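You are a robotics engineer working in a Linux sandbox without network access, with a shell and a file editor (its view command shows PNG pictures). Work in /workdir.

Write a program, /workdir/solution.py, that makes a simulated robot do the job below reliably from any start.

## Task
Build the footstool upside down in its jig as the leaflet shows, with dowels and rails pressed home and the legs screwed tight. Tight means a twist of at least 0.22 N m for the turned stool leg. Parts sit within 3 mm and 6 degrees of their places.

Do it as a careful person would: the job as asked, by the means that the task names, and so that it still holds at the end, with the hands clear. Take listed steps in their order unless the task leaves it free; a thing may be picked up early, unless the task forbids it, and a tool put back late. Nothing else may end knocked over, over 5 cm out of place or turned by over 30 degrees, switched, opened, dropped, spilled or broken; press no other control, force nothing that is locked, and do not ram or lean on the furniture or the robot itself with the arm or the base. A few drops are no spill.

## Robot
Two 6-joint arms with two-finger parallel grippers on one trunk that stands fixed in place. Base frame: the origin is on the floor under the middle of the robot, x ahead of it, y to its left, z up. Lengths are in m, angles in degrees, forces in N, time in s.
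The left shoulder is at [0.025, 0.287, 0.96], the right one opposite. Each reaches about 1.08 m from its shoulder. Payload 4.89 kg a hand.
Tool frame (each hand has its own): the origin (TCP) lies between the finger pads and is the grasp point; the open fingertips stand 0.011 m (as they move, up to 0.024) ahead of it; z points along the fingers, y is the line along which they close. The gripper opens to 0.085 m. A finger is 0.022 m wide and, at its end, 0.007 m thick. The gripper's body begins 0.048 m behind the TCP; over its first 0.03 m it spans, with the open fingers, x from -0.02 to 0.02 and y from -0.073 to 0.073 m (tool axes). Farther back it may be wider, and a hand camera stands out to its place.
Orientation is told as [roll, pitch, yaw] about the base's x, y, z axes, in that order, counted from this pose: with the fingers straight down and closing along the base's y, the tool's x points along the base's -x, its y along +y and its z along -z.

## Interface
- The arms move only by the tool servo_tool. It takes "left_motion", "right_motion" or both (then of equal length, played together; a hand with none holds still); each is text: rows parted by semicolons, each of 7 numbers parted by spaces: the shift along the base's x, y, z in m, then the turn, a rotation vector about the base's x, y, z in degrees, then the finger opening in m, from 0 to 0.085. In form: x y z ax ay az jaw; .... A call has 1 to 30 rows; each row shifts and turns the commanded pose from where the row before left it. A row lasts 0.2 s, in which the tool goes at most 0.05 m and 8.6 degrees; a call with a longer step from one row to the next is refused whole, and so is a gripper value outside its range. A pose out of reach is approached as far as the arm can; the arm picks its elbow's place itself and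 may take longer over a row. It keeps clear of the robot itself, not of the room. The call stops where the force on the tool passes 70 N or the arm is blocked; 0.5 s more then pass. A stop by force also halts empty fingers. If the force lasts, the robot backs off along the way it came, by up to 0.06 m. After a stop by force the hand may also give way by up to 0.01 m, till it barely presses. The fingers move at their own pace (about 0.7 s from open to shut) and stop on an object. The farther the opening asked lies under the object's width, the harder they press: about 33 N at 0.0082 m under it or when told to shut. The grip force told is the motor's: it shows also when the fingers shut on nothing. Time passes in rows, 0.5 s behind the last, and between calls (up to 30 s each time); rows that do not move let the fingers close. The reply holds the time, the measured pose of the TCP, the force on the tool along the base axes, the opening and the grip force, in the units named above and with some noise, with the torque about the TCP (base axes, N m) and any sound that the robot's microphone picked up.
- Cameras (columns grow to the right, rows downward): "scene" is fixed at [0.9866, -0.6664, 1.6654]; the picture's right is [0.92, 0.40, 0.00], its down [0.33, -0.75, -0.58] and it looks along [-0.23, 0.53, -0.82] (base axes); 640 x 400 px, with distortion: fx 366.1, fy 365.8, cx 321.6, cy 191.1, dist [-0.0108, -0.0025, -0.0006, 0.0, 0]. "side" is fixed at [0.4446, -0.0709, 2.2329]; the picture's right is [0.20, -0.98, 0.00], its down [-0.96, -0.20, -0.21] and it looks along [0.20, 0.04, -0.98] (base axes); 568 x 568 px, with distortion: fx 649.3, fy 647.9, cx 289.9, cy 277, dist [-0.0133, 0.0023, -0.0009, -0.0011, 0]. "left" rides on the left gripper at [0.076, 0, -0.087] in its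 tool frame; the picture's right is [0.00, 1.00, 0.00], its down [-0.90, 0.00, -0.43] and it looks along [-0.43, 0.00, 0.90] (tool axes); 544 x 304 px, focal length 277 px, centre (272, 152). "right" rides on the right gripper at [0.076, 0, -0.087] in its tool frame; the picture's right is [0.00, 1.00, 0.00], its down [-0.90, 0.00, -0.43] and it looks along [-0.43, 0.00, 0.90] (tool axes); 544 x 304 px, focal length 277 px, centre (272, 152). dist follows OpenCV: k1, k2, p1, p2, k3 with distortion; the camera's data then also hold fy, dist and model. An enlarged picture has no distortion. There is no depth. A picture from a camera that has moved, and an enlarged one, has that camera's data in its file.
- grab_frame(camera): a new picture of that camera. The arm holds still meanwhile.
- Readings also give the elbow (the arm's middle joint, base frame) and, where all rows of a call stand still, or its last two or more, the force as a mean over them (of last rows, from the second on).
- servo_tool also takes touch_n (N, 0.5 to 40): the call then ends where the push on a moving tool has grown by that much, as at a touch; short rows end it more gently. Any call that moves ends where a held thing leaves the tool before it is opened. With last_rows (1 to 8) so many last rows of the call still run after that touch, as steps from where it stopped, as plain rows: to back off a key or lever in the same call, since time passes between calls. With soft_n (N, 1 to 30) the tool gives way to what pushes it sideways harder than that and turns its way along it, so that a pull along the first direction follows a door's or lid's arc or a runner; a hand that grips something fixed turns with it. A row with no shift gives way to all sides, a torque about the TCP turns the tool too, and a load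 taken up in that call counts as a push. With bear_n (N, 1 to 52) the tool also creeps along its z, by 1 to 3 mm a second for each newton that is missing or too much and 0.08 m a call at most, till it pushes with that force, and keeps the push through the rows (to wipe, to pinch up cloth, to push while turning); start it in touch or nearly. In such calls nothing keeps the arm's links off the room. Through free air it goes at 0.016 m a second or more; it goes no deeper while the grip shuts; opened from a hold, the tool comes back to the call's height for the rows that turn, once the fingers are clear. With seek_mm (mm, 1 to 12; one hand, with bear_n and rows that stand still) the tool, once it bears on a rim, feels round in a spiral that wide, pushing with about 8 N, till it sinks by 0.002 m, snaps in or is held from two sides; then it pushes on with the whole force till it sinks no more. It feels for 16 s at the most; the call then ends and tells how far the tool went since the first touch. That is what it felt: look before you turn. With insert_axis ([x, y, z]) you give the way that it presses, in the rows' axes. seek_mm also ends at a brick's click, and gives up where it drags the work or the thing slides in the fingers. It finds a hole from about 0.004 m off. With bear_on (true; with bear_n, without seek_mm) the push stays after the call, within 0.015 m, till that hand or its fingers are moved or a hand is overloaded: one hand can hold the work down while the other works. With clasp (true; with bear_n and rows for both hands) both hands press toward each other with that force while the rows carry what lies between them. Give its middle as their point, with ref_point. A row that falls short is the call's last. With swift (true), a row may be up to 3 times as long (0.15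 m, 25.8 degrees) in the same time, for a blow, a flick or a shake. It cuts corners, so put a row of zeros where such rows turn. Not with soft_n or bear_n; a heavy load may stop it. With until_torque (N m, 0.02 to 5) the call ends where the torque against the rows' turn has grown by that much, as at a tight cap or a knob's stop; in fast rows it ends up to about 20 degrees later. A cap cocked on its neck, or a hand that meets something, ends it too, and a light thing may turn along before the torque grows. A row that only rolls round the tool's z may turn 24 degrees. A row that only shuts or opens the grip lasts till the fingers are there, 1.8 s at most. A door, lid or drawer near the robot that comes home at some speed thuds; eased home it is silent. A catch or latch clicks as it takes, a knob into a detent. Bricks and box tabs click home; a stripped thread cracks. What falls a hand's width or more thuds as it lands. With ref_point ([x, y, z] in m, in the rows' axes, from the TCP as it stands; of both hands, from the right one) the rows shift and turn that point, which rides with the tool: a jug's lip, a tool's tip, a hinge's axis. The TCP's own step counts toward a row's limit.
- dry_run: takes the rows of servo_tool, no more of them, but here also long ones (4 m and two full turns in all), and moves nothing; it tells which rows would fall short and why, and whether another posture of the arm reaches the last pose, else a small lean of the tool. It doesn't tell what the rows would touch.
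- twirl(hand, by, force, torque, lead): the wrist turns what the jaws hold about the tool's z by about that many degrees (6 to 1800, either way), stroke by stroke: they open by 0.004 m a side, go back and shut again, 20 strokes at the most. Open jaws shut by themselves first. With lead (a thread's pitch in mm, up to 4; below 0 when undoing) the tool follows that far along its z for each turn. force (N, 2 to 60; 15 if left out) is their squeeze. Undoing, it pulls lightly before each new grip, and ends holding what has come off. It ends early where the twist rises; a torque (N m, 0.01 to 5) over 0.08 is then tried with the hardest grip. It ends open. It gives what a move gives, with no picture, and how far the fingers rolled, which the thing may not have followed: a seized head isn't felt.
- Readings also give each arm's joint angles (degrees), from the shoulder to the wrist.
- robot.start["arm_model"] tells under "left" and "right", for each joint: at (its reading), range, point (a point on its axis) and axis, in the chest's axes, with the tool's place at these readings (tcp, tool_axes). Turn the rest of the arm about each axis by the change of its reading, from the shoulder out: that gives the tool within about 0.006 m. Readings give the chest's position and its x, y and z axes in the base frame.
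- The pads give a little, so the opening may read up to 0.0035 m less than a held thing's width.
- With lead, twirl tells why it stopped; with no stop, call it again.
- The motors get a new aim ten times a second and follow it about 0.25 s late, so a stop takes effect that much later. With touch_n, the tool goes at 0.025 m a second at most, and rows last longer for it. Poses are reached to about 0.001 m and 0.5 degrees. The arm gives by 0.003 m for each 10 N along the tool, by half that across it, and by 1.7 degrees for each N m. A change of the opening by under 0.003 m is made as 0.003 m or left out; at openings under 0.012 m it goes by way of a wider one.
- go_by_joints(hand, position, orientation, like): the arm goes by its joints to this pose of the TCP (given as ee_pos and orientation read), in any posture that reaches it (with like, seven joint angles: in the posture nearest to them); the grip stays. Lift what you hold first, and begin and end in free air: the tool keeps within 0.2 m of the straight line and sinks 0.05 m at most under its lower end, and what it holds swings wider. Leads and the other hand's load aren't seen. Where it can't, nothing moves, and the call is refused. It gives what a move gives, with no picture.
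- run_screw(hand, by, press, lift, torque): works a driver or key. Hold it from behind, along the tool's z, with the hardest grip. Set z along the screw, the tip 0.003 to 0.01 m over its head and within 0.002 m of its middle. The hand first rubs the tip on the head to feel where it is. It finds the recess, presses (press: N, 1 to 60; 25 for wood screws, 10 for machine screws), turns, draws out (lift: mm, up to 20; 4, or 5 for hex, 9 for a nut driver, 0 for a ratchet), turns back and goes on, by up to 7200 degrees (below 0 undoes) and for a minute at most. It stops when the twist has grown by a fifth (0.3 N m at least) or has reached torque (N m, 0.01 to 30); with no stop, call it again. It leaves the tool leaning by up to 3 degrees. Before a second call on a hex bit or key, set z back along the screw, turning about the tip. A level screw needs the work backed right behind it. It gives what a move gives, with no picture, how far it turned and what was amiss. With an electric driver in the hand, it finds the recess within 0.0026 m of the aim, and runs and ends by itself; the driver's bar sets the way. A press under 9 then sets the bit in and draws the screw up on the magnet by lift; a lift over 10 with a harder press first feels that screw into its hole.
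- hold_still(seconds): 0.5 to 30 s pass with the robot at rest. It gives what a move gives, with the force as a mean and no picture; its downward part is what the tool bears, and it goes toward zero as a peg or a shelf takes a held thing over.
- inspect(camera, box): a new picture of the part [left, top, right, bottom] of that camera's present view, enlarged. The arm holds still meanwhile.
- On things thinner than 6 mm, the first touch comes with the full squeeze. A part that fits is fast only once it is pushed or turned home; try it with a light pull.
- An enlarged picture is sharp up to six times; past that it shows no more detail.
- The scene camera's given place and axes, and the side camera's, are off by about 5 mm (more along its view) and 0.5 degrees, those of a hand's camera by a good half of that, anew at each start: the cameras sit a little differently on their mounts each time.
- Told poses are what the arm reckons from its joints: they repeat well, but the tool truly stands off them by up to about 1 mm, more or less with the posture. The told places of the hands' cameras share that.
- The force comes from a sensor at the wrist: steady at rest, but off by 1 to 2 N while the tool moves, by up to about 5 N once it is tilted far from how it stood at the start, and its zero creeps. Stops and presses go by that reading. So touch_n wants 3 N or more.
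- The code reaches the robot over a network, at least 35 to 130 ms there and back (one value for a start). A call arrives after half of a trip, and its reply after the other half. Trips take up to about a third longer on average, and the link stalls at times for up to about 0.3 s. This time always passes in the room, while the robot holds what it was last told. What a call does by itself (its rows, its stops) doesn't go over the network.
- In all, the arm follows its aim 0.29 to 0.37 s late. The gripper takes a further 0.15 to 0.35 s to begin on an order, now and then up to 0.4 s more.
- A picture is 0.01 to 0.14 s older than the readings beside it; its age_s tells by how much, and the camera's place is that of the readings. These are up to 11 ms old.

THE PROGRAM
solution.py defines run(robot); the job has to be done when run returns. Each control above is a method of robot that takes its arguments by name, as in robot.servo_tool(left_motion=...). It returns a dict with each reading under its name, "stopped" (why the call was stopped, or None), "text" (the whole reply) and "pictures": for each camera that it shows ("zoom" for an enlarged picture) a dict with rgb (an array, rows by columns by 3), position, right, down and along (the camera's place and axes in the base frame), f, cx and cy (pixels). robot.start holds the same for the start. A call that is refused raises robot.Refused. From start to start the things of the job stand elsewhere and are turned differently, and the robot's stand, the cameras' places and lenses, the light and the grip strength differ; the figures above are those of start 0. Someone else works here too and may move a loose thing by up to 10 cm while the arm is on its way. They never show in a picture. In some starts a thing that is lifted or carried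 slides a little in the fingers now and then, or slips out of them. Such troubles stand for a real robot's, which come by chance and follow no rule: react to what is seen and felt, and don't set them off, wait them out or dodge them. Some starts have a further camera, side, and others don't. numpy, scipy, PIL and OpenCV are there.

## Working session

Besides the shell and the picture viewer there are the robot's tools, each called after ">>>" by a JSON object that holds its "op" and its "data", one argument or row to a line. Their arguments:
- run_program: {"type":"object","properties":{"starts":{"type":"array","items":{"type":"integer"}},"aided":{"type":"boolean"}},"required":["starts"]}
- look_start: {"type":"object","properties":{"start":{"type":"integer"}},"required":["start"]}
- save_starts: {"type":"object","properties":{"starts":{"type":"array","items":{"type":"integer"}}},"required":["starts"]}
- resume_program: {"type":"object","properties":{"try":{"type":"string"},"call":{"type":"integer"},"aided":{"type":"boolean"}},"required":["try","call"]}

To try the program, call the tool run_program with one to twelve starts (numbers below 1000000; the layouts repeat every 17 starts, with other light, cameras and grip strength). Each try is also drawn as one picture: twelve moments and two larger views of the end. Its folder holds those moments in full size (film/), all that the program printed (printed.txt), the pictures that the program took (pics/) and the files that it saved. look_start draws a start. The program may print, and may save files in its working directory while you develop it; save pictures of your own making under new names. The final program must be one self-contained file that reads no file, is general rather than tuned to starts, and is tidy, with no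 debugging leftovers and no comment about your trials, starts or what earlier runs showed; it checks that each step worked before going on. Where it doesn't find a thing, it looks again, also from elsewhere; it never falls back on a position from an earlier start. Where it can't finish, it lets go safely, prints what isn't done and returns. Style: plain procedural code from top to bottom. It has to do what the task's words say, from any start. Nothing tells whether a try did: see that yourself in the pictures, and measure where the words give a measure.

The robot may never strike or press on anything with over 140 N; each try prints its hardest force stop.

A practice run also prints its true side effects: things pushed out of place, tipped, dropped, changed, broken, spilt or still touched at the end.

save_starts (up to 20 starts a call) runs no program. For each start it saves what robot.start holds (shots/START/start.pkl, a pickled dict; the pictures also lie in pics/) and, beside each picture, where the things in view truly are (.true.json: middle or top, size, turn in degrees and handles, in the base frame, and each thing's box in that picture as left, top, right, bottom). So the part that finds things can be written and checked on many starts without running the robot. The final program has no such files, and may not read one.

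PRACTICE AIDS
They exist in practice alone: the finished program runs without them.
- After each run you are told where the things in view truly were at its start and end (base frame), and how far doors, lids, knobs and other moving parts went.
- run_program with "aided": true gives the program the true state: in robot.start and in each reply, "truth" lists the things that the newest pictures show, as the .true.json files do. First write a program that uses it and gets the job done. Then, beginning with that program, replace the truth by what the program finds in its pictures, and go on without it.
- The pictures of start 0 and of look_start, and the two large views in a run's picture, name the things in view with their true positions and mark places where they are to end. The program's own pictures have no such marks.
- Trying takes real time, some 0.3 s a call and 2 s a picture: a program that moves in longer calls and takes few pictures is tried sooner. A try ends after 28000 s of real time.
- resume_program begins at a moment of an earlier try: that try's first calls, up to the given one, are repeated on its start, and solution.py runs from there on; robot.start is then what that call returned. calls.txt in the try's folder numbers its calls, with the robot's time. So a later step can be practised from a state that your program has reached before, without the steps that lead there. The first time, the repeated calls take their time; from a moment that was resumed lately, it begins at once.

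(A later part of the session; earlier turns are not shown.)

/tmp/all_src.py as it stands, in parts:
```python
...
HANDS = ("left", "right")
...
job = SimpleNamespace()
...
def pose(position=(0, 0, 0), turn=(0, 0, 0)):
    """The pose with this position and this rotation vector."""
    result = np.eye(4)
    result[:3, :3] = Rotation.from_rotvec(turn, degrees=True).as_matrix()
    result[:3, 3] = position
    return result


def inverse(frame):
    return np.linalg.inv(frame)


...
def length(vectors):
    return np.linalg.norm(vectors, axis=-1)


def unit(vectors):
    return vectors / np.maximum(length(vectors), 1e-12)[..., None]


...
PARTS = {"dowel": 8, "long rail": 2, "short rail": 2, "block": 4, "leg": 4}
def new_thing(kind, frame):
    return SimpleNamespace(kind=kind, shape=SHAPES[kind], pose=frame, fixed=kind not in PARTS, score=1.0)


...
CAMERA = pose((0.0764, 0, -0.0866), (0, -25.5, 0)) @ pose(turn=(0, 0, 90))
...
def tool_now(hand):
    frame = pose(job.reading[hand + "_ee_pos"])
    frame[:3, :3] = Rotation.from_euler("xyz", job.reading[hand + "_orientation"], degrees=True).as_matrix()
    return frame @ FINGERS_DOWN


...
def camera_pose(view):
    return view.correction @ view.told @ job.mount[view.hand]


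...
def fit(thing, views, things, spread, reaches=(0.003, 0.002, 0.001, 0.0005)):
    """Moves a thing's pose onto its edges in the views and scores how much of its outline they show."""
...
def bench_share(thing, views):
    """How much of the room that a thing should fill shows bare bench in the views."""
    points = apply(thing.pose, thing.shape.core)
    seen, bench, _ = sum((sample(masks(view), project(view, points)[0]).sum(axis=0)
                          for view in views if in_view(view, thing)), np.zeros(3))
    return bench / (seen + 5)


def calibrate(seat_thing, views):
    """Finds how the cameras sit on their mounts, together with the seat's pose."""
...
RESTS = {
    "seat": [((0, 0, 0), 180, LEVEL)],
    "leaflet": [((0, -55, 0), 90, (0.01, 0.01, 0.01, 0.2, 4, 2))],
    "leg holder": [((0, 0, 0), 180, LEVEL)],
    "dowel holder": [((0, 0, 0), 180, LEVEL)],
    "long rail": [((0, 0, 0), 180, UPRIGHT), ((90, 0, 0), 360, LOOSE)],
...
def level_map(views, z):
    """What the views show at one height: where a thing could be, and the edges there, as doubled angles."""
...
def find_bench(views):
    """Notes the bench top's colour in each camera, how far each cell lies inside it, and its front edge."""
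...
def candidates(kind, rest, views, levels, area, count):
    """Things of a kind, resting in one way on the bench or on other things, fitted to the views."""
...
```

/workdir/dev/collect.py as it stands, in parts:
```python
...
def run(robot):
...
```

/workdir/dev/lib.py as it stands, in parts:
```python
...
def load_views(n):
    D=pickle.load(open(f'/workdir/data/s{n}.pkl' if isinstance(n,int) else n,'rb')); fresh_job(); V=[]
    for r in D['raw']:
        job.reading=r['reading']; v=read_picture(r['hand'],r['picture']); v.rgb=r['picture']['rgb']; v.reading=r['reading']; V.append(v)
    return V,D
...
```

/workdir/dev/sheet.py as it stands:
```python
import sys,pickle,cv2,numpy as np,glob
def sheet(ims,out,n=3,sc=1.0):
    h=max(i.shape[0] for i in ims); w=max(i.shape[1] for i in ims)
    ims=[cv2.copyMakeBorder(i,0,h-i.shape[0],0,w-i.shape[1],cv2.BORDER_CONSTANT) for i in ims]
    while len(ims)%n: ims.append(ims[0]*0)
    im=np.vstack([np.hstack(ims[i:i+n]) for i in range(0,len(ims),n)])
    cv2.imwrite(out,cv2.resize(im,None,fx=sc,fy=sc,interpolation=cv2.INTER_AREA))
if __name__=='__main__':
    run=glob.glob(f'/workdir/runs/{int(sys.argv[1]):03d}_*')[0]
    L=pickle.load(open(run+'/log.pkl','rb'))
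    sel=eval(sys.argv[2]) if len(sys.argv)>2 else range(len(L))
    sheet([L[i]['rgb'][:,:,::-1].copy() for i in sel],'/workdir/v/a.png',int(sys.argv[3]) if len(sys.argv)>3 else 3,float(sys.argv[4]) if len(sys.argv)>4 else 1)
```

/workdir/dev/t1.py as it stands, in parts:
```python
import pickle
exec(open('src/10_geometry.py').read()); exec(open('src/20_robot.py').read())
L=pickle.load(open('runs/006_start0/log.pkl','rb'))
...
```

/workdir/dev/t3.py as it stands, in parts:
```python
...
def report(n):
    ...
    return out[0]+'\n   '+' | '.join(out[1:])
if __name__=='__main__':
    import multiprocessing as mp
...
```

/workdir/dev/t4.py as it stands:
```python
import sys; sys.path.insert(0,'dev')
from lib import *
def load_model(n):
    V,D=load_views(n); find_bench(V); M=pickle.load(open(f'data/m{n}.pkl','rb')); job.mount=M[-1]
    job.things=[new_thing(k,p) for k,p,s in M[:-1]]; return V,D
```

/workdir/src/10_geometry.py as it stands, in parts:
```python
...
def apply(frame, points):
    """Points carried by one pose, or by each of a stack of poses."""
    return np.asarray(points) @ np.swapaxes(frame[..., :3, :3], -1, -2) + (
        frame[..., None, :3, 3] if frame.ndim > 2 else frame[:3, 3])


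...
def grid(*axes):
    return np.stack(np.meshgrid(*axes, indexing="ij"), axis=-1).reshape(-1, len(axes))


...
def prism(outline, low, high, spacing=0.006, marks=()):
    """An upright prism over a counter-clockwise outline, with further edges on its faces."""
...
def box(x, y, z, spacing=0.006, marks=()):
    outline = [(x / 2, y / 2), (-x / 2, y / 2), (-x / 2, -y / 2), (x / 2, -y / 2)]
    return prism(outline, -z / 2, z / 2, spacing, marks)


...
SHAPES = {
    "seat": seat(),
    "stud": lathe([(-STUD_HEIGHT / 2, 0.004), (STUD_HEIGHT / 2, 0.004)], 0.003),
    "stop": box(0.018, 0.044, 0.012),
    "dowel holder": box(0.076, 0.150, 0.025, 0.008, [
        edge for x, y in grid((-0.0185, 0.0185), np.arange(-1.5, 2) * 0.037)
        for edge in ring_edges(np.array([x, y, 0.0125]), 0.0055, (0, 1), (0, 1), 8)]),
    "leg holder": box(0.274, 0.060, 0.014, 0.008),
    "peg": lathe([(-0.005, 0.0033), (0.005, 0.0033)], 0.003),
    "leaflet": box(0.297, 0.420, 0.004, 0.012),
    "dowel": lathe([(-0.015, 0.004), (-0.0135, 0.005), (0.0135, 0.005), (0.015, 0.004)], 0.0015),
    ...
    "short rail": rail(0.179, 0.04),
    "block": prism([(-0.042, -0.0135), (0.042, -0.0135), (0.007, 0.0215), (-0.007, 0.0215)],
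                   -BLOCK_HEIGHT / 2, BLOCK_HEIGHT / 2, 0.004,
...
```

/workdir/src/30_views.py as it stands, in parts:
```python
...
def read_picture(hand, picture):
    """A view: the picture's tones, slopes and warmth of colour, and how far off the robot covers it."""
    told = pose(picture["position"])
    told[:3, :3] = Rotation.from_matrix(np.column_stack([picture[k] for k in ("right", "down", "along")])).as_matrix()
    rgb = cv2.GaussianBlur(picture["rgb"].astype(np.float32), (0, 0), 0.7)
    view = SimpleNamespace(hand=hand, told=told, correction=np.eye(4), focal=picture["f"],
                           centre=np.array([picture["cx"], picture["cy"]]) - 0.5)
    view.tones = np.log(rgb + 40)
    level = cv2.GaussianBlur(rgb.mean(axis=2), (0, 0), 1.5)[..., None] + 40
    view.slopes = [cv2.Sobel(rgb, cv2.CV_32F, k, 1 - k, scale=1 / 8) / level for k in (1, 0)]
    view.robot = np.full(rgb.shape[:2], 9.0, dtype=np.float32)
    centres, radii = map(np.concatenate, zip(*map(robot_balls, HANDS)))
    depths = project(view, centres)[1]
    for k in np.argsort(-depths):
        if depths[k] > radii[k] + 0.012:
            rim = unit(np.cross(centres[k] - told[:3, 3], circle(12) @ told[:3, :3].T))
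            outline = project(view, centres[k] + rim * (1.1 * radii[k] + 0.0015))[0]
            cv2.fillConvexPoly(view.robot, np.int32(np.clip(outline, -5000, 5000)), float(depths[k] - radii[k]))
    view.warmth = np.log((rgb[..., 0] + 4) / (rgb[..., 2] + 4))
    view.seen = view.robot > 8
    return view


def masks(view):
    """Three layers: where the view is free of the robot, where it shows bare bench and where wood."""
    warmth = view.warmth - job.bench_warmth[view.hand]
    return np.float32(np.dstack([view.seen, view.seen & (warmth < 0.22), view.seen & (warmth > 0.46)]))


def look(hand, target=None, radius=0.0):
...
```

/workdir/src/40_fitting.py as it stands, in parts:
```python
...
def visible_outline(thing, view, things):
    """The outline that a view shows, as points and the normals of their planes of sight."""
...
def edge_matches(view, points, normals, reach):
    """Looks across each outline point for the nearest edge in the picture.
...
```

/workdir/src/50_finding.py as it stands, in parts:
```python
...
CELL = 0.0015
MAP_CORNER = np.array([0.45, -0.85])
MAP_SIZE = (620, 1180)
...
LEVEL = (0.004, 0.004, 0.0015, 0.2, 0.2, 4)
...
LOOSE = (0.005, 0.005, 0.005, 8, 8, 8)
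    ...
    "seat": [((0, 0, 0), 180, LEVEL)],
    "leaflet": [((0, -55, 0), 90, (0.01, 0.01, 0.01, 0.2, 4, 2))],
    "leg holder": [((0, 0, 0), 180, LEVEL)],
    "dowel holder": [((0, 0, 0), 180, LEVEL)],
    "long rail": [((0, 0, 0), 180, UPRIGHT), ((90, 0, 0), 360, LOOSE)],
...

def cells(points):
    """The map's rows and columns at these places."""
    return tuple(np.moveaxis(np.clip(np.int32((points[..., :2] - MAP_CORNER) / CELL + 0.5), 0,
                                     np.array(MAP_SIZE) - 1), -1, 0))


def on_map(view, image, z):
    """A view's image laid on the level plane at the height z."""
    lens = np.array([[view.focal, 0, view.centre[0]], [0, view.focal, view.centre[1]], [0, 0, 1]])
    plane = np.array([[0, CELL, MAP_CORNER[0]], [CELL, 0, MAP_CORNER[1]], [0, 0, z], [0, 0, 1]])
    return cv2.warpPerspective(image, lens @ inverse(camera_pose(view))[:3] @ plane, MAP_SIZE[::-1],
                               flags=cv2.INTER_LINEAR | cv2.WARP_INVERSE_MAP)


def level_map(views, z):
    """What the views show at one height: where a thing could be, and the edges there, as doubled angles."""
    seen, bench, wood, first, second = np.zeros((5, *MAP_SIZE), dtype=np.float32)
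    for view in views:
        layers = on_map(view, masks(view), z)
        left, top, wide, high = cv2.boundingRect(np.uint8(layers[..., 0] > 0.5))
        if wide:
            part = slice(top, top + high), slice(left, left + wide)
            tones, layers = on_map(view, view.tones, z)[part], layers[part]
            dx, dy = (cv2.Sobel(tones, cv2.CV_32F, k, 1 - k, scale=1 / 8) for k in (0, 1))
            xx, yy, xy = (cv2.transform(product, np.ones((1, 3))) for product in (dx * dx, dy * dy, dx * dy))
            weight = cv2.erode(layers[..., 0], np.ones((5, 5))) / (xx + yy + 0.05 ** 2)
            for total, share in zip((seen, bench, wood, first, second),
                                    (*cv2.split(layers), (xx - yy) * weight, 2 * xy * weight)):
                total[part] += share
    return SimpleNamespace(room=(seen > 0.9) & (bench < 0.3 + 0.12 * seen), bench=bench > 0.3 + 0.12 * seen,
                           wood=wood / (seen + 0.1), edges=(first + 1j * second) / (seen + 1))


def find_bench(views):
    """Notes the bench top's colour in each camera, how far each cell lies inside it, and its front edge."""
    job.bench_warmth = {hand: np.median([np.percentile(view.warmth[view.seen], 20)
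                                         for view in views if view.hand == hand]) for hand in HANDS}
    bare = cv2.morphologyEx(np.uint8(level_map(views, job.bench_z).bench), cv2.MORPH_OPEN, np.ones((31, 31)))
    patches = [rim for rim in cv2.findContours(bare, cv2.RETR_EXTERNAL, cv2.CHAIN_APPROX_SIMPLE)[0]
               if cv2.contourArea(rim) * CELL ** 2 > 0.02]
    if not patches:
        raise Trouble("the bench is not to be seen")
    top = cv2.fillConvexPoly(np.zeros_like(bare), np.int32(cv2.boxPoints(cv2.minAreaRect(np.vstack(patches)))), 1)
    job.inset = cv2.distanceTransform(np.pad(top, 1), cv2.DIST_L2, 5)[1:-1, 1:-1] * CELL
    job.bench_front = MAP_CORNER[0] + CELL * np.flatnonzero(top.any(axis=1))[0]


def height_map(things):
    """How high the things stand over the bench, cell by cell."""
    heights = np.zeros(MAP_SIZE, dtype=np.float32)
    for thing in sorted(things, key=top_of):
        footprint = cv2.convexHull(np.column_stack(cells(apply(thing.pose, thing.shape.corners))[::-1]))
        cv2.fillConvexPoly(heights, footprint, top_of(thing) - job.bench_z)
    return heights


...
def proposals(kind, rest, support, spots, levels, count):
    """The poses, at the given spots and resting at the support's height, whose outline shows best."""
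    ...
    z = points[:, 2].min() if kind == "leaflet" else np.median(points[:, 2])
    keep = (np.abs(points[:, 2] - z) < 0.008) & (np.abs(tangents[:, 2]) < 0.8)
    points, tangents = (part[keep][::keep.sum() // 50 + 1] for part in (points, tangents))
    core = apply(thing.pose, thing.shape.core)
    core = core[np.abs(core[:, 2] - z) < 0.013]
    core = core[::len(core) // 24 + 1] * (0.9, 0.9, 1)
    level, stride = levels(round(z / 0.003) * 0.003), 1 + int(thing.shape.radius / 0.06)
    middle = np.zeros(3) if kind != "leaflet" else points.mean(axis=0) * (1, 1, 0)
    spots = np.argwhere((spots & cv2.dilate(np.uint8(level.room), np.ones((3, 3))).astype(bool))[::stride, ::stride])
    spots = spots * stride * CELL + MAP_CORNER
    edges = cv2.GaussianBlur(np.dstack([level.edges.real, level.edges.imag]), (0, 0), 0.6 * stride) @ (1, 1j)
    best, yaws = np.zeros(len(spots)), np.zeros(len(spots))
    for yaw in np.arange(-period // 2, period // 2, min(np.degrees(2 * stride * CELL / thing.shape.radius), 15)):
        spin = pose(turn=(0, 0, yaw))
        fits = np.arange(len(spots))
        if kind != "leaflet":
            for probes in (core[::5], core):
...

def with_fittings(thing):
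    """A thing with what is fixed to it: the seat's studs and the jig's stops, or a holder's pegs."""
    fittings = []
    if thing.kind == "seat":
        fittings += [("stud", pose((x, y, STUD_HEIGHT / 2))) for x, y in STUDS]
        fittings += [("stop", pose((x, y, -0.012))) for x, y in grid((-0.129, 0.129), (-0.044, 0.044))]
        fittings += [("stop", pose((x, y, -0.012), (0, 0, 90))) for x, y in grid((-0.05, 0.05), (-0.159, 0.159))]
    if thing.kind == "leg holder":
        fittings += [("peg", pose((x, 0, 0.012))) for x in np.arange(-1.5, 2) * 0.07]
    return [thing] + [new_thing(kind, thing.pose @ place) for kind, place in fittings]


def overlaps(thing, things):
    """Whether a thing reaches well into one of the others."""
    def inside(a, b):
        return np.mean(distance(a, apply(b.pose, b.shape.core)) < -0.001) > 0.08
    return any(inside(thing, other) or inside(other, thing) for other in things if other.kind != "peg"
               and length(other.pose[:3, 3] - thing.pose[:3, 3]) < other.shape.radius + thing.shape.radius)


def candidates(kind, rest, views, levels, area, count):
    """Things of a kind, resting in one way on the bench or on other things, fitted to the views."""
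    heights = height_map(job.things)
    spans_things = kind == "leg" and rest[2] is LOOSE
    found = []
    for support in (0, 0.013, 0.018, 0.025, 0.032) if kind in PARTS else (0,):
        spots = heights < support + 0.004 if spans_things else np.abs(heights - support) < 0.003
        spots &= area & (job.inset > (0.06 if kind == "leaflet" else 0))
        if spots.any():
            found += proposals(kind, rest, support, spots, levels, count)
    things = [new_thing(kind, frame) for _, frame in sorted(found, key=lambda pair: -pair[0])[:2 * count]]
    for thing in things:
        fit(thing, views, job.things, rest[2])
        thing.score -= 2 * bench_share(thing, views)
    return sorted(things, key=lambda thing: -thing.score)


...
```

```bash
cd /workdir; python3 - <<'E'
import sys; sys.path.insert(0,'dev')
from lib import *
NAME={'bored corner block':'block','fluted dowel':'dowel','long stool rail':'long rail','short stool rail':'short rail'}
R={m:[] for m in('cam','tcp','hyb')}; A={m:[] for m in R}
for n in range(17):
    V,D=load_views(n); find_bench(V)
    levels=functools.lru_cache(None)(lambda z: level_map(V,z))
    S=candidates('seat',RESTS['seat'][0],V,levels,job.inset>0,1)[0]
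    for v in V:
        job.reading=v.reading; v.tcp=tool_now(v.hand)@CAMERA; v.cam=v.told
        v.hyb=v.told.copy(); v.hyb[:3,3]+=tool_now(v.hand)[:3,3]-(v.told@inverse(CAMERA))[:3,3]
    for mode in R:
        for v in V: v.told=getattr(v,mode)
        job.mount={h:np.eye(4) for h in HANDS}; calibrate(S,V); calibrate(S,V)
        for v in V:
            t=new_thing('seat',S.pose); fit(t,[v],[],(0.003,0.003,0.003,0.01,0.01,0.3))
            if t.evidence>250: R[mode].append((t.pose[:3,3]-S.pose[:3,3])*1000)
        A[mode].append(S.pose[:3,3]*1000)
for m in R: print(m,np.std(R[m],0),len(R[m]))
print(np.hstack([A[m] for m in A]).round(1))
E
```

```text
cam [0.3353 0.4305 0.5267] 144
tcp [0.2948 0.4152 0.5302] 144
hyb [0.2825 0.4196 0.4925] 144
[[790.8  -1.4 757.5 789.8  -0.1 757.9 790.6  -0.3 757.8]
 [789.5  -0.  757.2 789.9   0.2 757.1 790.1   0.1 757.4]
 [789.    1.  757.7 789.5   0.8 758.  789.4   0.7 757.8]
 [788.9 150.2 758.5 789.1 149.6 758.1 789.  149.5 757.9]
 [839.6   1.1 757.9 840.1   0.2 757.7 839.9   0.4 758.3]
 [791.1  50.  758.5 790.3  50.5 758.2 790.3  50.3 758.3]
 [789.9 148.6 759.5 790.1 149.7 758.5 790.1 149.8 758.6]
 [788.7 150.7 758.6 789.1 150.  758.6 789.2 150.  758.4]
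 [788.8 100.2 758.  789.4  99.7 758.3 789.8 100.3 757.8]
 [789.8  98.4 758.1 789.4 100.  757.3 789.2  99.5 757.5]
 [789.9 -50.4 757.6 790.1 -50.  758.  789.8 -49.7 757.8]
 [789.4  -0.  757.7 790.    0.3 757.8 790.2   0.1 757.8]
 [790.3 -49.4 758.5 789.5 -49.9 757.7 789.8 -49.9 758. ]
 [790.6 100.  758.9 789.3 100.1 758.1 789.8  99.6 757.9]
 [788.7  49.1 758.4 790.2  49.5 757.4 789.9  49.3 757.9]
 [789.8  50.2 757.7 789.7  49.6 757.9 789.7  49.6 757.9]
 [839.8   0.9 758.2 839.6   0.1 758.3 839.6   0.1 758.7]]
```

```bash
cd /workdir; python3 - <<'E'
s=open('src/30_views.py').read()
s=s.replace('''    told = pose(picture["position"])
    told[:3, :3] = Rotation.from_matrix(np.column_stack([picture[k] for k in ("right", "down", "along")])).as_matrix()
''','''    told = np.eye(4)
    told[:3, :3] = Rotation.from_matrix(np.column_stack([picture[k] for k in ("right", "down", "along")])).as_matrix()
    told[:3, 3] = tool_now(hand)[:3, 3] - apply(told, inverse(CAMERA)[:3, 3])
''')
s=s.replace('''    view.seen = view.robot > 8
    return view


def masks(view):
    """Three layers: where the view is free of the robot, where it shows bare bench and where wood."""
    warmth = view.warmth - job.bench_warmth[view.hand]
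    return np.float32(np.dstack([view.seen, view.seen & (warmth < 0.22), view.seen & (warmth > 0.46)]))
''','''    view.seen = view.robot > 8
    sort_colours(view)
    return view


def sort_colours(view):
    """Three masks: where the view is free of the robot, where it shows bare bench and where wood."""
    warmth = view.warmth - job.bench_warmth[view.hand]
    view.masks = np.float32(np.dstack([view.seen, view.seen & (warmth < 0.22), view.seen & (warmth > 0.46)]))
''')
open('src/30_views.py','w').write(s)
for f in ('src/40_fitting.py','src/50_finding.py'):
    s=open(f).read().replace('masks(view)','view.masks')
    s=s.replace('''for view in views if view.hand == hand]) for hand in HANDS}
''','''for view in views if view.hand == hand]) for hand in HANDS}
    for view in views:
        sort_colours(view)
''')
    s=s.replace('((0, -55, 0), 90','((0, -60, 0), 90')
    open(f,'w').write(s)
s=open('src/10_geometry.py').read()
s=s.replace('box(0.274, 0.060, 0.014, 0.008)','box(0.266, 0.060, 0.018, 0.008)')
open('src/10_geometry.py','w').write(s)
s=open('dev/lib.py').read()
s=s.replace("job.mount={h:np.eye(4) for h in HANDS}","job.mount={h:np.eye(4) for h in HANDS}; job.bench_warmth={h:-0.35 for h in HANDS}")
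open('dev/lib.py','w').write(s)
E
OMP_NUM_THREADS=1 python3 dev/t3.py "[0,4,11,1]"
cat > dev/dims.py <<'E'
import sys; sys.path.insert(0,'dev')
from t4 import *
def dimfit(sets,kind,build,p0,step=0.0005,spread=LEVEL,iters=4,reaches=(0.002,0.001,0.0007)):
    """Gauss-Newton on shape parameters, poses eliminated by refitting."""
    p=np.array(p0,float)
    def total(p):
        sh=build(*p); c=0
        for V,things,mount in sets:
            job.mount=mount
            for t in things:
                if t.kind==kind:
                    t.shape=sh; u=SimpleNamespace(**vars(t)); others=[o for o in things if o is not t]
                    fit(u,V,others,spread,reaches)
                    num=den=0
                    for v in V:
                        pts,nr=visible_outline(u,v,others)
                        if len(pts):
                            n,o,w=edge_matches(v,pts,nr,0.001); num+=np.sum(w*np.exp(-0.5*(o/0.7)**2)); den+=len(o)
                    c+=num/max(den,1)
        return c
    best=total(p)
    for it in range(iters):
        for k in range(len(p)):
            for s in (1,-1):
                moved=False
                while True:
                    q=p.copy(); q[k]+=s*step; c=total(q)
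                    if c>best: best,p,moved=c,q,True
                    else: break
                if moved: break
        step/=2 if it%2 else 1
    print(kind,(p*1000).round(2),best,flush=True); return p
if __name__=='__main__':
    sets=[]
    for n in (4,11,1):
        V,D=load_model(n); sets.append((V,job.things,job.mount))
    dimfit(sets,'leg holder',lambda x,y,z:box(x,y,z,0.008),(0.266,0.06,0.018),0.001)
    dimfit(sets,'dowel holder',lambda x,y,z:box(x,y,z,0.008),(0.076,0.15,0.025),0.001)
    dimfit(sets,'leaflet',lambda x,y:box(x,y,0.004,0.012),(0.297,0.42),0.002,RESTS['leaflet'][0][2],2)
    dimfit(sets,'stop',lambda x,y,z:box(x,y,z),(0.018,0.044,0.012),0.001,LEVEL,2)
    dimfit(sets[:2],'short rail',lambda x,y,z:box(x,y,z,0.008),(0.179,0.02,0.034))
    dimfit(sets[:1],'block',lambda a,b,c,d,h:prism([(-a,-c),(a,-c),(b,d),(-b,d)],-h/2,h/2,0.004,SHAPES['block'].edges[-64:].tolist()),(0.042,0.007,0.0135,0.0215,0.031))
    for V,things,mount in sets[:2]:
        job.mount=mount
        for t in things:
            if t.kind in('peg','stud','stop'):
                u=new_thing(t.kind,t.pose); fit(u,V,[o for o in things if o is not t],(0.003,0.003,0.003,.1,.1,.1))
                print(t.kind,(t.pose[:3,:3].T@(u.pose[:3,3]-t.pose[:3,3])*1000).round(1),round(u.score,2),end='; ')
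        print()
E
python3 dev/dims.py
```

```text
== 0 38.7s front 0.581 seat [ 0.7907 -0.0003  0.7577]
   seat: 0.76 | leaflet: 0.42<60 | leg holder: 0.64 | dowel holder: 0.78 | long rail: 0.89/1.4 0.87/1.3 | short rail: 0.89/1.0 0.88/1.0 | leg: 0.81 0.80 0.74 0.73 | block: 0.77/1.2 0.77/1.3 0.76/0.7 0.73/1.3 | dowel: 0.78/1.5 0.77/0.9 0.77/0.7 0.74/1.0 0.74/1.6<4 0.73/0.8 0.71/0.8 0.70/0.7
== 4 40.2s front 0.630 seat [0.8399 0.0004 0.7583]
   seat: 0.79 | leaflet: 0.91<61 | leg holder: 0.70 | dowel holder: 0.81 | long rail: 0.93/0.5 0.86/0.7 | short rail: 0.93/1.1 0.89/0.7 | leg: 0.80 0.78 0.91<92 0.88<91 | block: 0.78/0.8 0.76/0.5 0.74/0.4 0.73/0.3 | dowel: 0.76/0.8 0.75/0.6 0.71/0.6 0.71/0.8 0.70/1.0 0.67/0.7 0.66/0.5 0.52/1.1
== 11 36.7s front 0.579 seat [0.7902 0.0001 0.7579]
   seat: 0.80 | leaflet: 0.88<61 | leg holder: 0.74 | dowel holder: 0.85 | long rail: 0.94/0.7 0.90/1.0 | short rail: 0.92/0.7 0.89/0.3 | leg: 0.84 0.83 0.82 0.80 | block: 0.80/1.2 0.80/0.9 0.79/0.8 0.78/0.7 | dowel: 0.78/0.5 0.78/0.7 0.75/0.9 0.74/0.4 0.72/0.4 0.71/0.2 0.69/0.4 0.78/0.9<90
== 1 29.9s front 0.578 seat [0.7901 0.0001 0.7578]
   seat: 0.70 | leaflet: 0.90<60 | leg holder: 0.68 | dowel holder: 0.78 | long rail: 0.89/0.5 0.83/1.0 | short rail: 0.85/0.5 0.82/0.4 | leg: 0.79 0.79 0.78 0.70 | block: 0.74/0.7 0.73/0.7 0.73/0.5 0.68/1.0 | dowel: 0.70/0.6 0.70/0.6 0.70/0.8 0.70/1.4 0.70/1.2 0.68/1.0 0.65/1.3 0.65/1.3
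leg holder [267.5  60.5  18.5] 2.296369056544977
dowel holder [ 76.5 150.5  21. ] 2.53586859516367
leaflet [299. 422.] 2.4771751995577254
stop [19. 43. 10.] 15.990486810220572
short rail [178.5   20.5   32.75] 3.570929102246117
block [42.25  7.5  14.5  21.   30.25] 2.898943357392244
stud [ 0.6  0.4 -0.4] 0.58; stud [ 0.7 -0.4 -0.7] 0.59; stud [-0.   0.3 -0.4] 0.55; stud [-0.2 -0.6 -0.1] 0.62; stop [-2.3 -1.1 -0.4] 0.65; stop [-2.3  0.9 -0.8] 0.65; stop [ 2.8 -0.9 -0.3] 0.68; stop [ 2.6  1.  -0.2] 0.72; stop [-2.4  0.4 -0. ] 0.68; stop [ 2.5  0.5 -0.3] 0.75; stop [-2.5 -0.4 -0. ] 0.71; stop [ 2.5 -0.2  0.2] 0.74; peg [-0.5 -0.3  0.3] 0.75; peg [-2.6 -0.1  0.7] 0.76; peg [ 2.2  0.  -3.7] 0.17; peg [-0.4 -1.9  1.1] 0.2; 
stud [ 0.8  0.5 -0.4] 0.58; stud [ 1.1 -0.4 -0.8] 0.62; stud [-0.4  0.9 -0.1] 0.63; stud [-0.3 -0.7 -0.1] 0.62; stop [-2.2 -1.  -0.5] 0.67; stop [-2.4  0.8 -0.7] 0.65; stop [ 2.8 -0.9 -0.6] 0.82; stop [ 2.5  1.  -0.3] 0.83; stop [-2.3  0.2 -0.3] 0.8; stop [2.3 0.6 0.1] 0.72; stop [-2.4 -0.6 -0.3] 0.75; stop [ 2.4 -0.3  0.2] 0.72; peg [-0.3 -0.1  0.3] 0.69; peg [-2.3 -0.   0.7] 0.75; peg [-4.3  0.   1. ] 0.76; peg [-0.2 -2.4  1.1] 0.22; 
```

```bash
cd /workdir; python3 - <<'E'
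s=open('src/10_geometry.py').read()
s=s.replace('box(0.266, 0.060, 0.018, 0.008)','box(0.267, 0.060, 0.018, 0.008)').replace('box(0.076, 0.150, 0.025, 0.008','box(0.076, 0.150, 0.020, 0.008').replace('np.array([x, y, 0.0125])','np.array([x, y, 0.01])')
s=s.replace('box(0.018, 0.044, 0.012)','box(0.019, 0.044, 0.011)').replace('box(0.297, 0.420,','box(0.299, 0.422,')
s=s.replace('''prism([(-0.042, -0.0135), (0.042, -0.0135), (0.007, 0.0215), (-0.007, 0.0215)]''','''prism([(-0.0422, -0.0142), (0.0422, -0.0142), (0.0072, 0.0208), (-0.0072, 0.0208)]''')
open('src/10_geometry.py','w').write(s)
s=open('src/50_finding.py').read()
s=s.replace("pose((x, y, -0.012))) for x, y in grid((-0.129, 0.129), (-0.044, 0.044))","pose((x, y, -0.0125))) for x, y in grid((-0.1315, 0.1315), (-0.045, 0.045))")
s=s.replace("pose((x, y, -0.012), (0, 0, 90))) for x, y in grid((-0.05, 0.05), (-0.159, 0.159))","pose((x, y, -0.0125), (0, 0, 90))) for x, y in grid((-0.05, 0.05), (-0.1615, 0.1615))")
s=s.replace("pose((x, 0, 0.012))) for x in np.arange(-1.5, 2) * 0.07]","pose((x, 0, 0.014))) for x in np.arange(-1.5, 2) * 0.068]")
s=s.replace("(0, 0.013, 0.018, 0.025, 0.032)","(0, 0.011, 0.019, 0.032)")
open('src/50_finding.py','w').write(s)
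E
OMP_NUM_THREADS=1 python3 - <<'E'
import sys; sys.path.insert(0,'dev')
from t3 import *
import cProfile,pstats
cv2.setNumThreads(1)
cProfile.run("print(report(0))",'/tmp/p'); pstats.Stats('/tmp/p').sort_stats('cumtime').print_stats(14)
V,D=load_views(0); find_bench(V)
levels=functools.lru_cache(None)(lambda z: level_map(V,z))
for s,p in proposals('leaflet',RESTS['leaflet'][0],0,job.inset>0.06,levels,8):
    t=new_thing('leaflet',p); fit(t,V,[],RESTS['leaflet'][0][2]); print(round(s,2),p[:3,3],t.pose[:3,3],t.score,t.evidence,bench_share(t,V))
E
```

```text
== 0 37.0s front 0.581 seat [ 0.7907 -0.0003  0.7577]
   seat: 0.76 | leaflet: 0.42<60 | leg holder: 0.61 | dowel holder: 0.79 | long rail: 0.89/1.4 0.87/1.3 | short rail: 0.89/1.0 0.88/1.0 | leg: 0.81 0.80 0.74 0.73 | block: 0.79/1.3 0.78/1.6 0.78/0.6 0.75/1.7 | dowel: 0.78/1.5 0.77/0.9 0.77/0.7 0.74/1.0 0.74/1.6<4 0.73/0.8 0.71/0.8 0.70/0.7
Thu Dec 24 01:04:59 2026    /tmp/p

         7972537 function calls (7972518 primitive calls) in 37.906 seconds

   Ordered by: cumulative time
   List reduced from 398 to 14 due to restriction <14>

   ncalls  tottime  percall  cumtime  percall filename:lineno(function)
        1    0.000    0.000   37.906   37.906 {built-in method builtins.exec}
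        1    0.001    0.001   37.906   37.906 <string>:1(<module>)
        1    0.001    0.001   37.905   37.905 /workdir/dev/t3.py:11(report)
        1    0.002    0.002   37.902   37.902 /workdir/dev/t3.py:4(survey)
       11    0.023    0.002   36.077    3.280 /tmp/all_src.py:861(candidates)
        1    0.000    0.000   35.211   35.211 /tmp/all_src.py:878(identify)
       25    9.806    0.392   29.036    1.161 /tmp/all_src.py:804(proposals)
       18    0.953    0.053    9.665    0.537 /tmp/all_src.py:756(level_map)
     2994    4.720    0.002    9.277    0.003 /tmp/all_src.py:742(cells)
       16    0.000    0.000    8.561    0.535 /tmp/all_src.py:880(<lambda>)
      720    0.016    0.000    7.681    0.011 /tmp/all_src.py:748(on_map)
      720    7.589    0.011    7.589    0.011 {warpPerspective}
      101    0.048    0.000    6.938    0.069 /tmp/all_src.py:661(fit)
     5480    0.242    0.000    5.275    0.001 /tmp/all_src.py:605(visible_outline)


0.46 [1.1339 0.0701 0.8705] [1.1332 0.0686 0.8744] 0.3028973619863122 666 0.14863166780174772
0.44 [1.1339 0.0551 0.8705] [1.1348 0.0552 0.8739] 0.3517864721726543 655 0.15104601907616055
0.4 [1.1339 0.0326 0.8705] [1.1414 0.0296 0.8687] 0.34685900677310366 655 0.18851193577645264
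0.37 [1.1339 0.0176 0.8705] [1.136  0.0141 0.8718] 0.3322127233351362 651 0.18503401360544217
0.36 [1.1414 0.1526 0.8705] [1.1376 0.1505 0.8715] 0.30445317795079846 614 0.19361574169294013
0.36 [1.1414 0.1751 0.8705] [1.1406 0.177  0.8697] 0.29034898969487194 567 0.21902298033132683
0.36 [1.1414 0.1376 0.8705] [1.1324 0.1322 0.8741] 0.32273649909176283 616 0.1671555014717048
0.36 [1.1414 0.1226 0.8705] [1.1367 0.1192 0.8713] 0.34534931010520936 621 0.14970447567928824
```

```bash
cd /workdir; python3 - <<'E'
s=open('src/50_finding.py').read()
a=s.index('def cells'); b=s.index('def find_bench')
s=s[:a]+'''def cells(points):
    """The map's rows and columns at these places."""
    return np.clip(np.int32((points[..., :2] - MAP_CORNER) / CELL + 0.5), 0, np.array(MAP_SIZE) - 1)


def level_map(views, z):
    """What the views show at one height: where a thing could be, and the edges there, as doubled angles."""
    seen, bench, wood, first, second = np.zeros((5, *MAP_SIZE), dtype=np.float32)
    for view in views:
        camera = camera_pose(view)
        corners = (grid((0, view.seen.shape[1]), (0, view.seen.shape[0])) - view.centre) / view.focal
        rays = np.column_stack([corners, np.ones(4)]) @ camera[:3, :3].T
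        reach = np.clip(rays * (camera[2, 3] - z) / np.maximum(-rays[:, 2:], 0.01), -0.6, 0.6)
        low, high = (pick(cells(camera[:3, 3] + reach), axis=0) for pick in (np.min, np.max))
        if np.all(high - low > 5):
            lens = np.array([[view.focal, 0, view.centre[0]], [0, view.focal, view.centre[1]], [0, 0, 1]])
            x, y = MAP_CORNER + low * CELL
            to_view = lens @ inverse(camera)[:3] @ np.array([[0, CELL, x], [CELL, 0, y], [0, 0, z], [0, 0, 1]])
            tones, masks = (cv2.warpPerspective(image, to_view, (high - low)[::-1].tolist(),
                                                flags=cv2.INTER_LINEAR | cv2.WARP_INVERSE_MAP)
                            for image in (view.tones, view.masks))
            dx, dy = (cv2.Sobel(tones, cv2.CV_32F, k, 1 - k, scale=1 / 8) for k in (0, 1))
            xx, yy, xy = (cv2.transform(product, np.ones((1, 3))) for product in (dx * dx, dy * dy, dx * dy))
            masks = cv2.split(masks)
            weight = cv2.erode(masks[0], np.ones((5, 5))) / (xx + yy + 0.05 ** 2)
            for total, share in zip((seen, bench, wood, first, second), (*masks, (xx - yy) * weight, 2 * xy * weight)):
                total[low[0]:high[0], low[1]:high[1]] += share
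    bare = bench > 0.3 + 0.12 * seen
    return SimpleNamespace(room=(seen > 0.9) & ~bare, bare=bare, wood=wood / (seen + 0.1),
                           edges=np.dstack([first / (seen + 1), second / (seen + 1)]))


'''+s[b:]
s=s.replace("level_map(views, job.bench_z).bench)","level_map(views, job.bench_z).bare)")
s=s.replace("cv2.convexHull(np.column_stack(cells(apply(thing.pose, thing.shape.corners))[::-1]))","cv2.convexHull(cells(apply(thing.pose, thing.shape.corners))[:, ::-1].copy())")
a=s.index('    spots = np.argwhere((spots'); b=s.index('def with_fittings')
s=s[:a]+'''    spots = np.argwhere((spots & (cv2.dilate(np.uint8(level.room), np.ones((3, 3))) > 0))[::stride, ::stride]) * stride
    places, spots = spots * CELL + MAP_CORNER, spots @ (MAP_SIZE[1], 1)
    edges = cv2.GaussianBlur(level.edges, (0, 0), 0.6 * stride).view(np.complex64)
    best, yaws = np.zeros(len(spots)), np.zeros(len(spots))

    def around(image, chosen, offsets):
        steps = np.int32(np.round(offsets[:, :2] / CELL)) @ (MAP_SIZE[1], 1)
        return image.take(spots[chosen, None] + steps, mode="clip")

    for yaw in np.arange(-period // 2, period // 2, min(np.degrees(1.6 * stride * CELL / thing.shape.radius), 15)):
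        spin = pose(turn=(0, 0, yaw))
        fits = np.arange(len(spots))
        for probes in (core[::5], core) if kind != "leaflet" else ():
            fits = fits[around(level.room, fits, apply(spin, probes)).mean(axis=1) > 0.7]
        across = np.complex64(-(unit(apply(spin, tangents)[:, :2]) @ (1, -1j)) ** 2)
        scores = (around(edges, fits, apply(spin, points - middle)) @ across).real / len(points)
        better = scores > best[fits]
        best[fits[better]], yaws[fits[better]] = scores[better], yaw
    found = []
    while len(found) < count and len(best) and best.max() > 0.1:
        k = best.argmax()
        found.append((best[k], pose((*places[k], 0), (0, 0, yaws[k])) @ pose(-middle) @ thing.pose))
        best[length(places - places[k]) < min(0.5 * thing.shape.radius, 0.015)] = 0
    return found


'''+s[b:]
a=s.index('def candidates')
s=s[:a]+'''def candidates(kind, rest, supports, views, levels, area, count):
    """Things of a kind, resting in one way at one of the support heights, fitted to the views."""
    heights = height_map(job.things)
    spans_things = kind == "leg" and rest[2] is LOOSE
    found = []
    for support in supports if kind in PARTS else (0,):
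        spots = heights < support + 0.004 if spans_things else np.abs(heights - support) < 0.003
        spots &= area & (job.inset > (0.06 if kind == "leaflet" else 0))
        if spots.any():
            found += proposals(kind, rest, support, spots, levels, count)
    things = [new_thing(kind, frame) for _, frame in sorted(found, key=lambda pair: -pair[0])[:2 * count]]
    for thing in things:
        fit(thing, views, job.things, rest[2], (max(0.04 * thing.shape.radius, 0.003), 0.003, 0.0015, 0.0005))
        thing.score -= 2 * bench_share(thing, views)
    return sorted(things, key=lambda thing: -thing.score)


def identify(views, wanted, area):
    """Adds things to the model of the bench, the plainest first, till it has the wanted number of each."""
    levels = functools.lru_cache(None)(lambda z: level_map(views, z))

    def missing(kind):
        return wanted.get(kind, 0) - sum(thing.kind == kind for thing in job.things)

    for least_score, rests, supports in ((0.55, 1, SUPPORTS[:1]), (0.55, 2, SUPPORTS), (0.38, 3, SUPPORTS)):
        for kind in RESTS:
            for rest in RESTS[kind][:rests]:
                if missing(kind) > 0:
                    for thing in candidates(kind, rest, supports, views, levels, area, missing(kind) + 3):
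                        if missing(kind) > 0 and thing.score > least_score and not overlaps(thing, job.things):
                            job.things += with_fittings(thing)


'''
s=s.replace("(0, 0.011, 0.019, 0.032)","SUPPORTS")
s=s.replace('''

def cells(points):''','''SUPPORTS = (0, 0.011, 0.019, 0.032)


def cells(points):''',1).replace("}\n\nSUPPORTS","}\nSUPPORTS")
open('src/50_finding.py','w').write(s)
s=open('dev/t3.py').read()
s=s.replace("candidates('seat',RESTS['seat'][0],V,","candidates('seat',RESTS['seat'][0],(0,),V,")
open('dev/t3.py','w').write(s)
E
OMP_NUM_THREADS=1 python3 dev/t3.py "range(17)"
```

```text
== 0 7.0s front 0.581 seat [ 0.7906 -0.0003  0.7578]
   seat: 0.76 | leaflet: 0.44<64 | leg holder: 0.61 | dowel holder: 0.79 | long rail: 0.89/1.2 0.87/1.0 | short rail: 0.90/1.0 0.88/1.0 | leg: 0.82 0.80 0.73 0.74 | block: 0.79/1.2 0.78/1.5 0.77/0.5 0.75/1.7 | dowel: 0.78/1.5 0.77/0.9 0.76/0.6 0.74/0.8 0.73/0.7 0.70/0.9 0.67/1.7<4 0.65/0.7
== 1 4.8s front 0.578 seat [0.7901 0.0001 0.7578]
   seat: 0.70 | leaflet: 0.90<60 | leg holder: 0.66 | dowel holder: 0.79 | long rail: 0.88/0.5 0.83/1.0 | short rail: 0.85/0.4 0.82/0.4 | leg: 0.79 0.79 0.78 0.70 | block: 0.75/1.1 0.75/1.0 0.74/0.9 0.68/0.9 | dowel: 0.70/0.7 0.70/0.9 0.69/0.7 0.69/1.2 0.69/1.4 0.68/1.1 0.65/1.4 0.65/1.4
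== 2 4.6s front 0.581 seat [0.7895 0.0007 0.7579]
   seat: 0.70 | leaflet: 0.86<61 | leg holder: 0.66 | dowel holder: 0.82 | long rail: 0.87/1.2 0.81/0.4 | short rail: 0.85/1.0 0.81/1.1 | leg: 0.81 0.77 0.75 0.73 | block: 0.78/0.5 0.77/1.2 0.77/0.8 0.76/0.6 | dowel: 0.74/0.5 0.74/0.7 0.71/0.9 0.71/0.2 0.71/0.7 0.71/0.8 0.71/0.3 0.70/1.0
== 3 7.8s front 0.581 seat [0.789  0.1496 0.758 ]
   seat: 0.78 | leaflet: 0.82<60 | leg holder: 0.68 | dowel holder: 0.77 | long rail: 0.94/1.1 0.91/1.3 | short rail: 0.92/1.0 0.87/0.9 | leg: 0.76 0.73 0.87<92 0.84<92 | block: 0.78/0.4 0.76/1.0 0.76/1.4 0.74/0.7 | dowel: 0.73/1.0 0.73/1.4 0.71/1.0 0.70/0.7 0.70/1.3 0.69/1.4 0.69/0.9 0.65/1.2
== 4 9.8s front 0.630 seat [0.8399 0.0004 0.7583]
   seat: 0.79 | leaflet: 0.89<62 | leg holder: 0.66 | dowel holder: 0.82 | long rail: 0.93/0.5 0.86/0.7 | short rail: 0.93/1.1 0.89/0.7 | leg: 0.80 0.78 0.91<92 0.87<91 | block: 0.79/1.4 0.77/0.6 0.76/0.7 0.75/0.9 | dowel: 0.76/0.8 0.75/0.5 0.71/0.8 0.71/0.6 0.69/1.0 0.67/0.7 0.66/0.5 0.54/1.1
== 5 16.0s front 0.581 seat [0.7903 0.0503 0.7582]
   seat: 0.73 | leaflet: 0.88<61 | leg holder: 0.65 | dowel holder: 0.59 | long rail: 0.93/1.2 0.91/1.0 | short rail: 0.88/0.7 0.86/0.5 | leg: 0.80 0.80 0.86<92 0.86<93 | block: 0.76/0.9 0.74/0.9 0.69/1.1 MISSING | dowel: 0.76/0.5 0.74/1.0 0.73/1.2 0.72/0.7 0.70/0.6 0.67/0.8 0.65/0.7 0.65/0.6
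== 6 5.4s front 0.579 seat [0.7901 0.1498 0.7587]
   seat: 0.74 | leaflet: 0.81<60 | leg holder: 0.63 | dowel holder: 0.74 | long rail: 0.88/0.8 0.81/1.3 | short rail: 0.89/1.3 0.88/1.5 | leg: 0.77 0.76 0.65 0.67 | block: 0.76/1.2 0.72/1.4 0.71/2.4 0.67/1.2 | dowel: 0.72/1.1 0.70/0.9 0.70/0.8 0.69/0.8 0.68/2.0 0.66/1.1 0.66/1.4 0.65/0.8
== 7 4.6s front 0.579 seat [0.7893 0.1501 0.7583]
   seat: 0.76 | leaflet: 0.83<62 | leg holder: 0.67 | dowel holder: 0.73 | long rail: 0.91/0.5 0.90/0.7 | short rail: 0.88/0.6 0.88/0.9 | leg: 0.79 0.78 0.64 0.62 | block: 0.79/0.5 0.73/2.9 0.72/1.7 0.69/2.1 | dowel: 0.75/2.0 0.71/1.4 0.71/0.7 0.69/1.2<3 0.67/0.7 0.66/0.3 0.65/1.5 0.65/0.9
== 8 5.2s front 0.579 seat [0.7898 0.1003 0.7578]
   seat: 0.80 | leaflet: 0.87<60 | leg holder: 0.61 | dowel holder: 0.83 | long rail: 0.94/0.6 0.93/1.0 | short rail: 0.91/0.5 0.85/1.0 | leg: 0.78 0.77 0.76 0.74 | block: 0.81/1.0 0.81/1.3 0.80/1.2 0.76/1.4 | dowel: 0.77/0.7 0.77/0.9 0.74/0.5 0.72/0.8 0.70/0.7 0.69/0.7 0.62/1.3 0.62/0.5
== 9 4.6s front 0.570 seat [0.7892 0.0995 0.7575]
   seat: 0.70 | leaflet: 0.88<61 | leg holder: 0.72 | dowel holder: 0.78 | long rail: 0.92/0.7 0.92/1.0 | short rail: 0.88/1.0 0.84/0.6 | leg: 0.80 0.79 0.78 0.69 | block: 0.75/1.7 0.72/2.0 0.72/0.7 0.69/1.0 | dowel: 0.73/1.5 0.73/1.4 0.69/1.4 0.69/1.4 0.68/1.3 0.67/1.7 0.65/1.3 0.64/2.3
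== 10 4.5s front 0.575 seat [ 0.7898 -0.0497  0.7577]
   seat: 0.67 | leaflet: 0.87<60 | leg holder: 0.68 | dowel holder: 0.73 | long rail: 0.89/0.9 0.87/0.6 | short rail: 0.86/0.6 0.84/0.5 | leg: 0.77 0.75 0.72 0.69 | block: 0.68/0.6 0.66/1.4 0.65/0.3 0.63/0.9 | dowel: 0.73/1.3<3 0.68/0.7 0.65/1.1 0.65/1.1 0.65/1.3 0.62/0.8 0.61/0.9 0.59/1.4
== 11 7.0s front 0.576 seat [0.7902 0.0001 0.7579]
   seat: 0.80 | leaflet: 0.86<61 | leg holder: 0.72 | dowel holder: 0.87 | long rail: 0.94/0.7 0.90/1.0 | short rail: 0.92/0.7 0.89/0.2 | leg: 0.84 0.83 0.82 0.80 | block: 0.83/1.0 0.82/1.4 0.82/0.7 0.81/1.0 | dowel: 0.78/0.5 0.77/0.7 0.75/0.9 0.74/0.3 0.71/0.4 0.70/0.2 0.69/0.4 0.78/1.0<89
== 12 5.7s front 0.584 seat [ 0.7898 -0.0499  0.7579]
   seat: 0.81 | leaflet: 0.88<60 | leg holder: 0.59 | dowel holder: 0.82 | long rail: 0.91/0.6 0.89/0.6 | short rail: 0.93/0.4 0.92/1.1 | leg: 0.80 0.78 0.71 0.62 | block: 0.82/1.1 0.82/1.0 0.78/0.9 0.71/1.2 | dowel: 0.78/0.5 0.77/0.6 0.76/0.6 0.75/0.5 0.73/0.3 0.72/0.2 0.72/0.1 0.62/0.7
== 13 4.8s front 0.576 seat [0.7898 0.0996 0.758 ]
   seat: 0.76 | leaflet: 0.85<61 | leg holder: 0.66 | dowel holder: 0.77 | long rail: 0.93/0.9 0.92/0.8 | short rail: 0.86/0.9 0.83/1.0 | leg: 0.78 0.75 0.74 0.71 | block: 0.71/0.7 0.71/0.5 0.71/1.2 0.68/1.9 | dowel: 0.72/0.4 0.70/0.6 0.67/0.6 0.67/0.8 0.65/0.7 0.64/2.0 0.64/0.6 0.62/0.8
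== 14 9.6s front 0.575 seat [0.7899 0.0493 0.7579]
   seat: 0.73 | leaflet:  MISSING | leg holder: 0.55 | dowel holder: 0.72 | long rail: 0.92/0.7 0.89/0.5 | short rail: 0.88/0.3 0.88/0.4 | leg: 0.78 0.67 0.67 0.89<92 | block: 0.69/0.5 0.68/0.9 0.67/0.9 0.64/0.5 | dowel: 0.67/2.1 0.66/1.4 0.66/1.4 0.64/1.6<5 0.64/1.2 0.63/0.9<3 0.59/1.5 0.56/2.5<3
== 15 7.6s front 0.582 seat [0.7897 0.0496 0.7581]
   seat: 0.77 | leaflet: 0.85<61 | leg holder: 0.70 | dowel holder: 0.72 | long rail: 0.94/0.4 0.90/0.4 | short rail: 0.90/0.5 0.89/0.9 | leg: 0.79 0.77 0.74 0.69 | block: 0.78/0.9 0.76/1.0 0.75/0.6 0.73/0.4 | dowel: 0.75/1.2 0.74/0.8 0.74/0.9 0.71/0.7 0.70/1.1 0.70/0.9 0.61/0.6 0.51/8.0<8
== 16 8.6s front 0.631 seat [0.8396 0.0001 0.7587]
   seat: 0.67 | leaflet: 0.48<64 | leg holder: 0.64 | dowel holder: 0.73 | long rail: 0.90/0.7 0.87/0.6 | short rail: 0.91/1.2 0.86/1.3 | leg: 0.79 0.72 0.71 0.64 | block: 0.69/1.1 0.68/0.3 0.68/1.0 0.66/1.3 | dowel: 0.69/1.8 0.69/2.8 0.68/1.7<4 0.67/1.7 0.66/2.1 0.60/2.1 0.57/2.3 0.80/3.0<91
```

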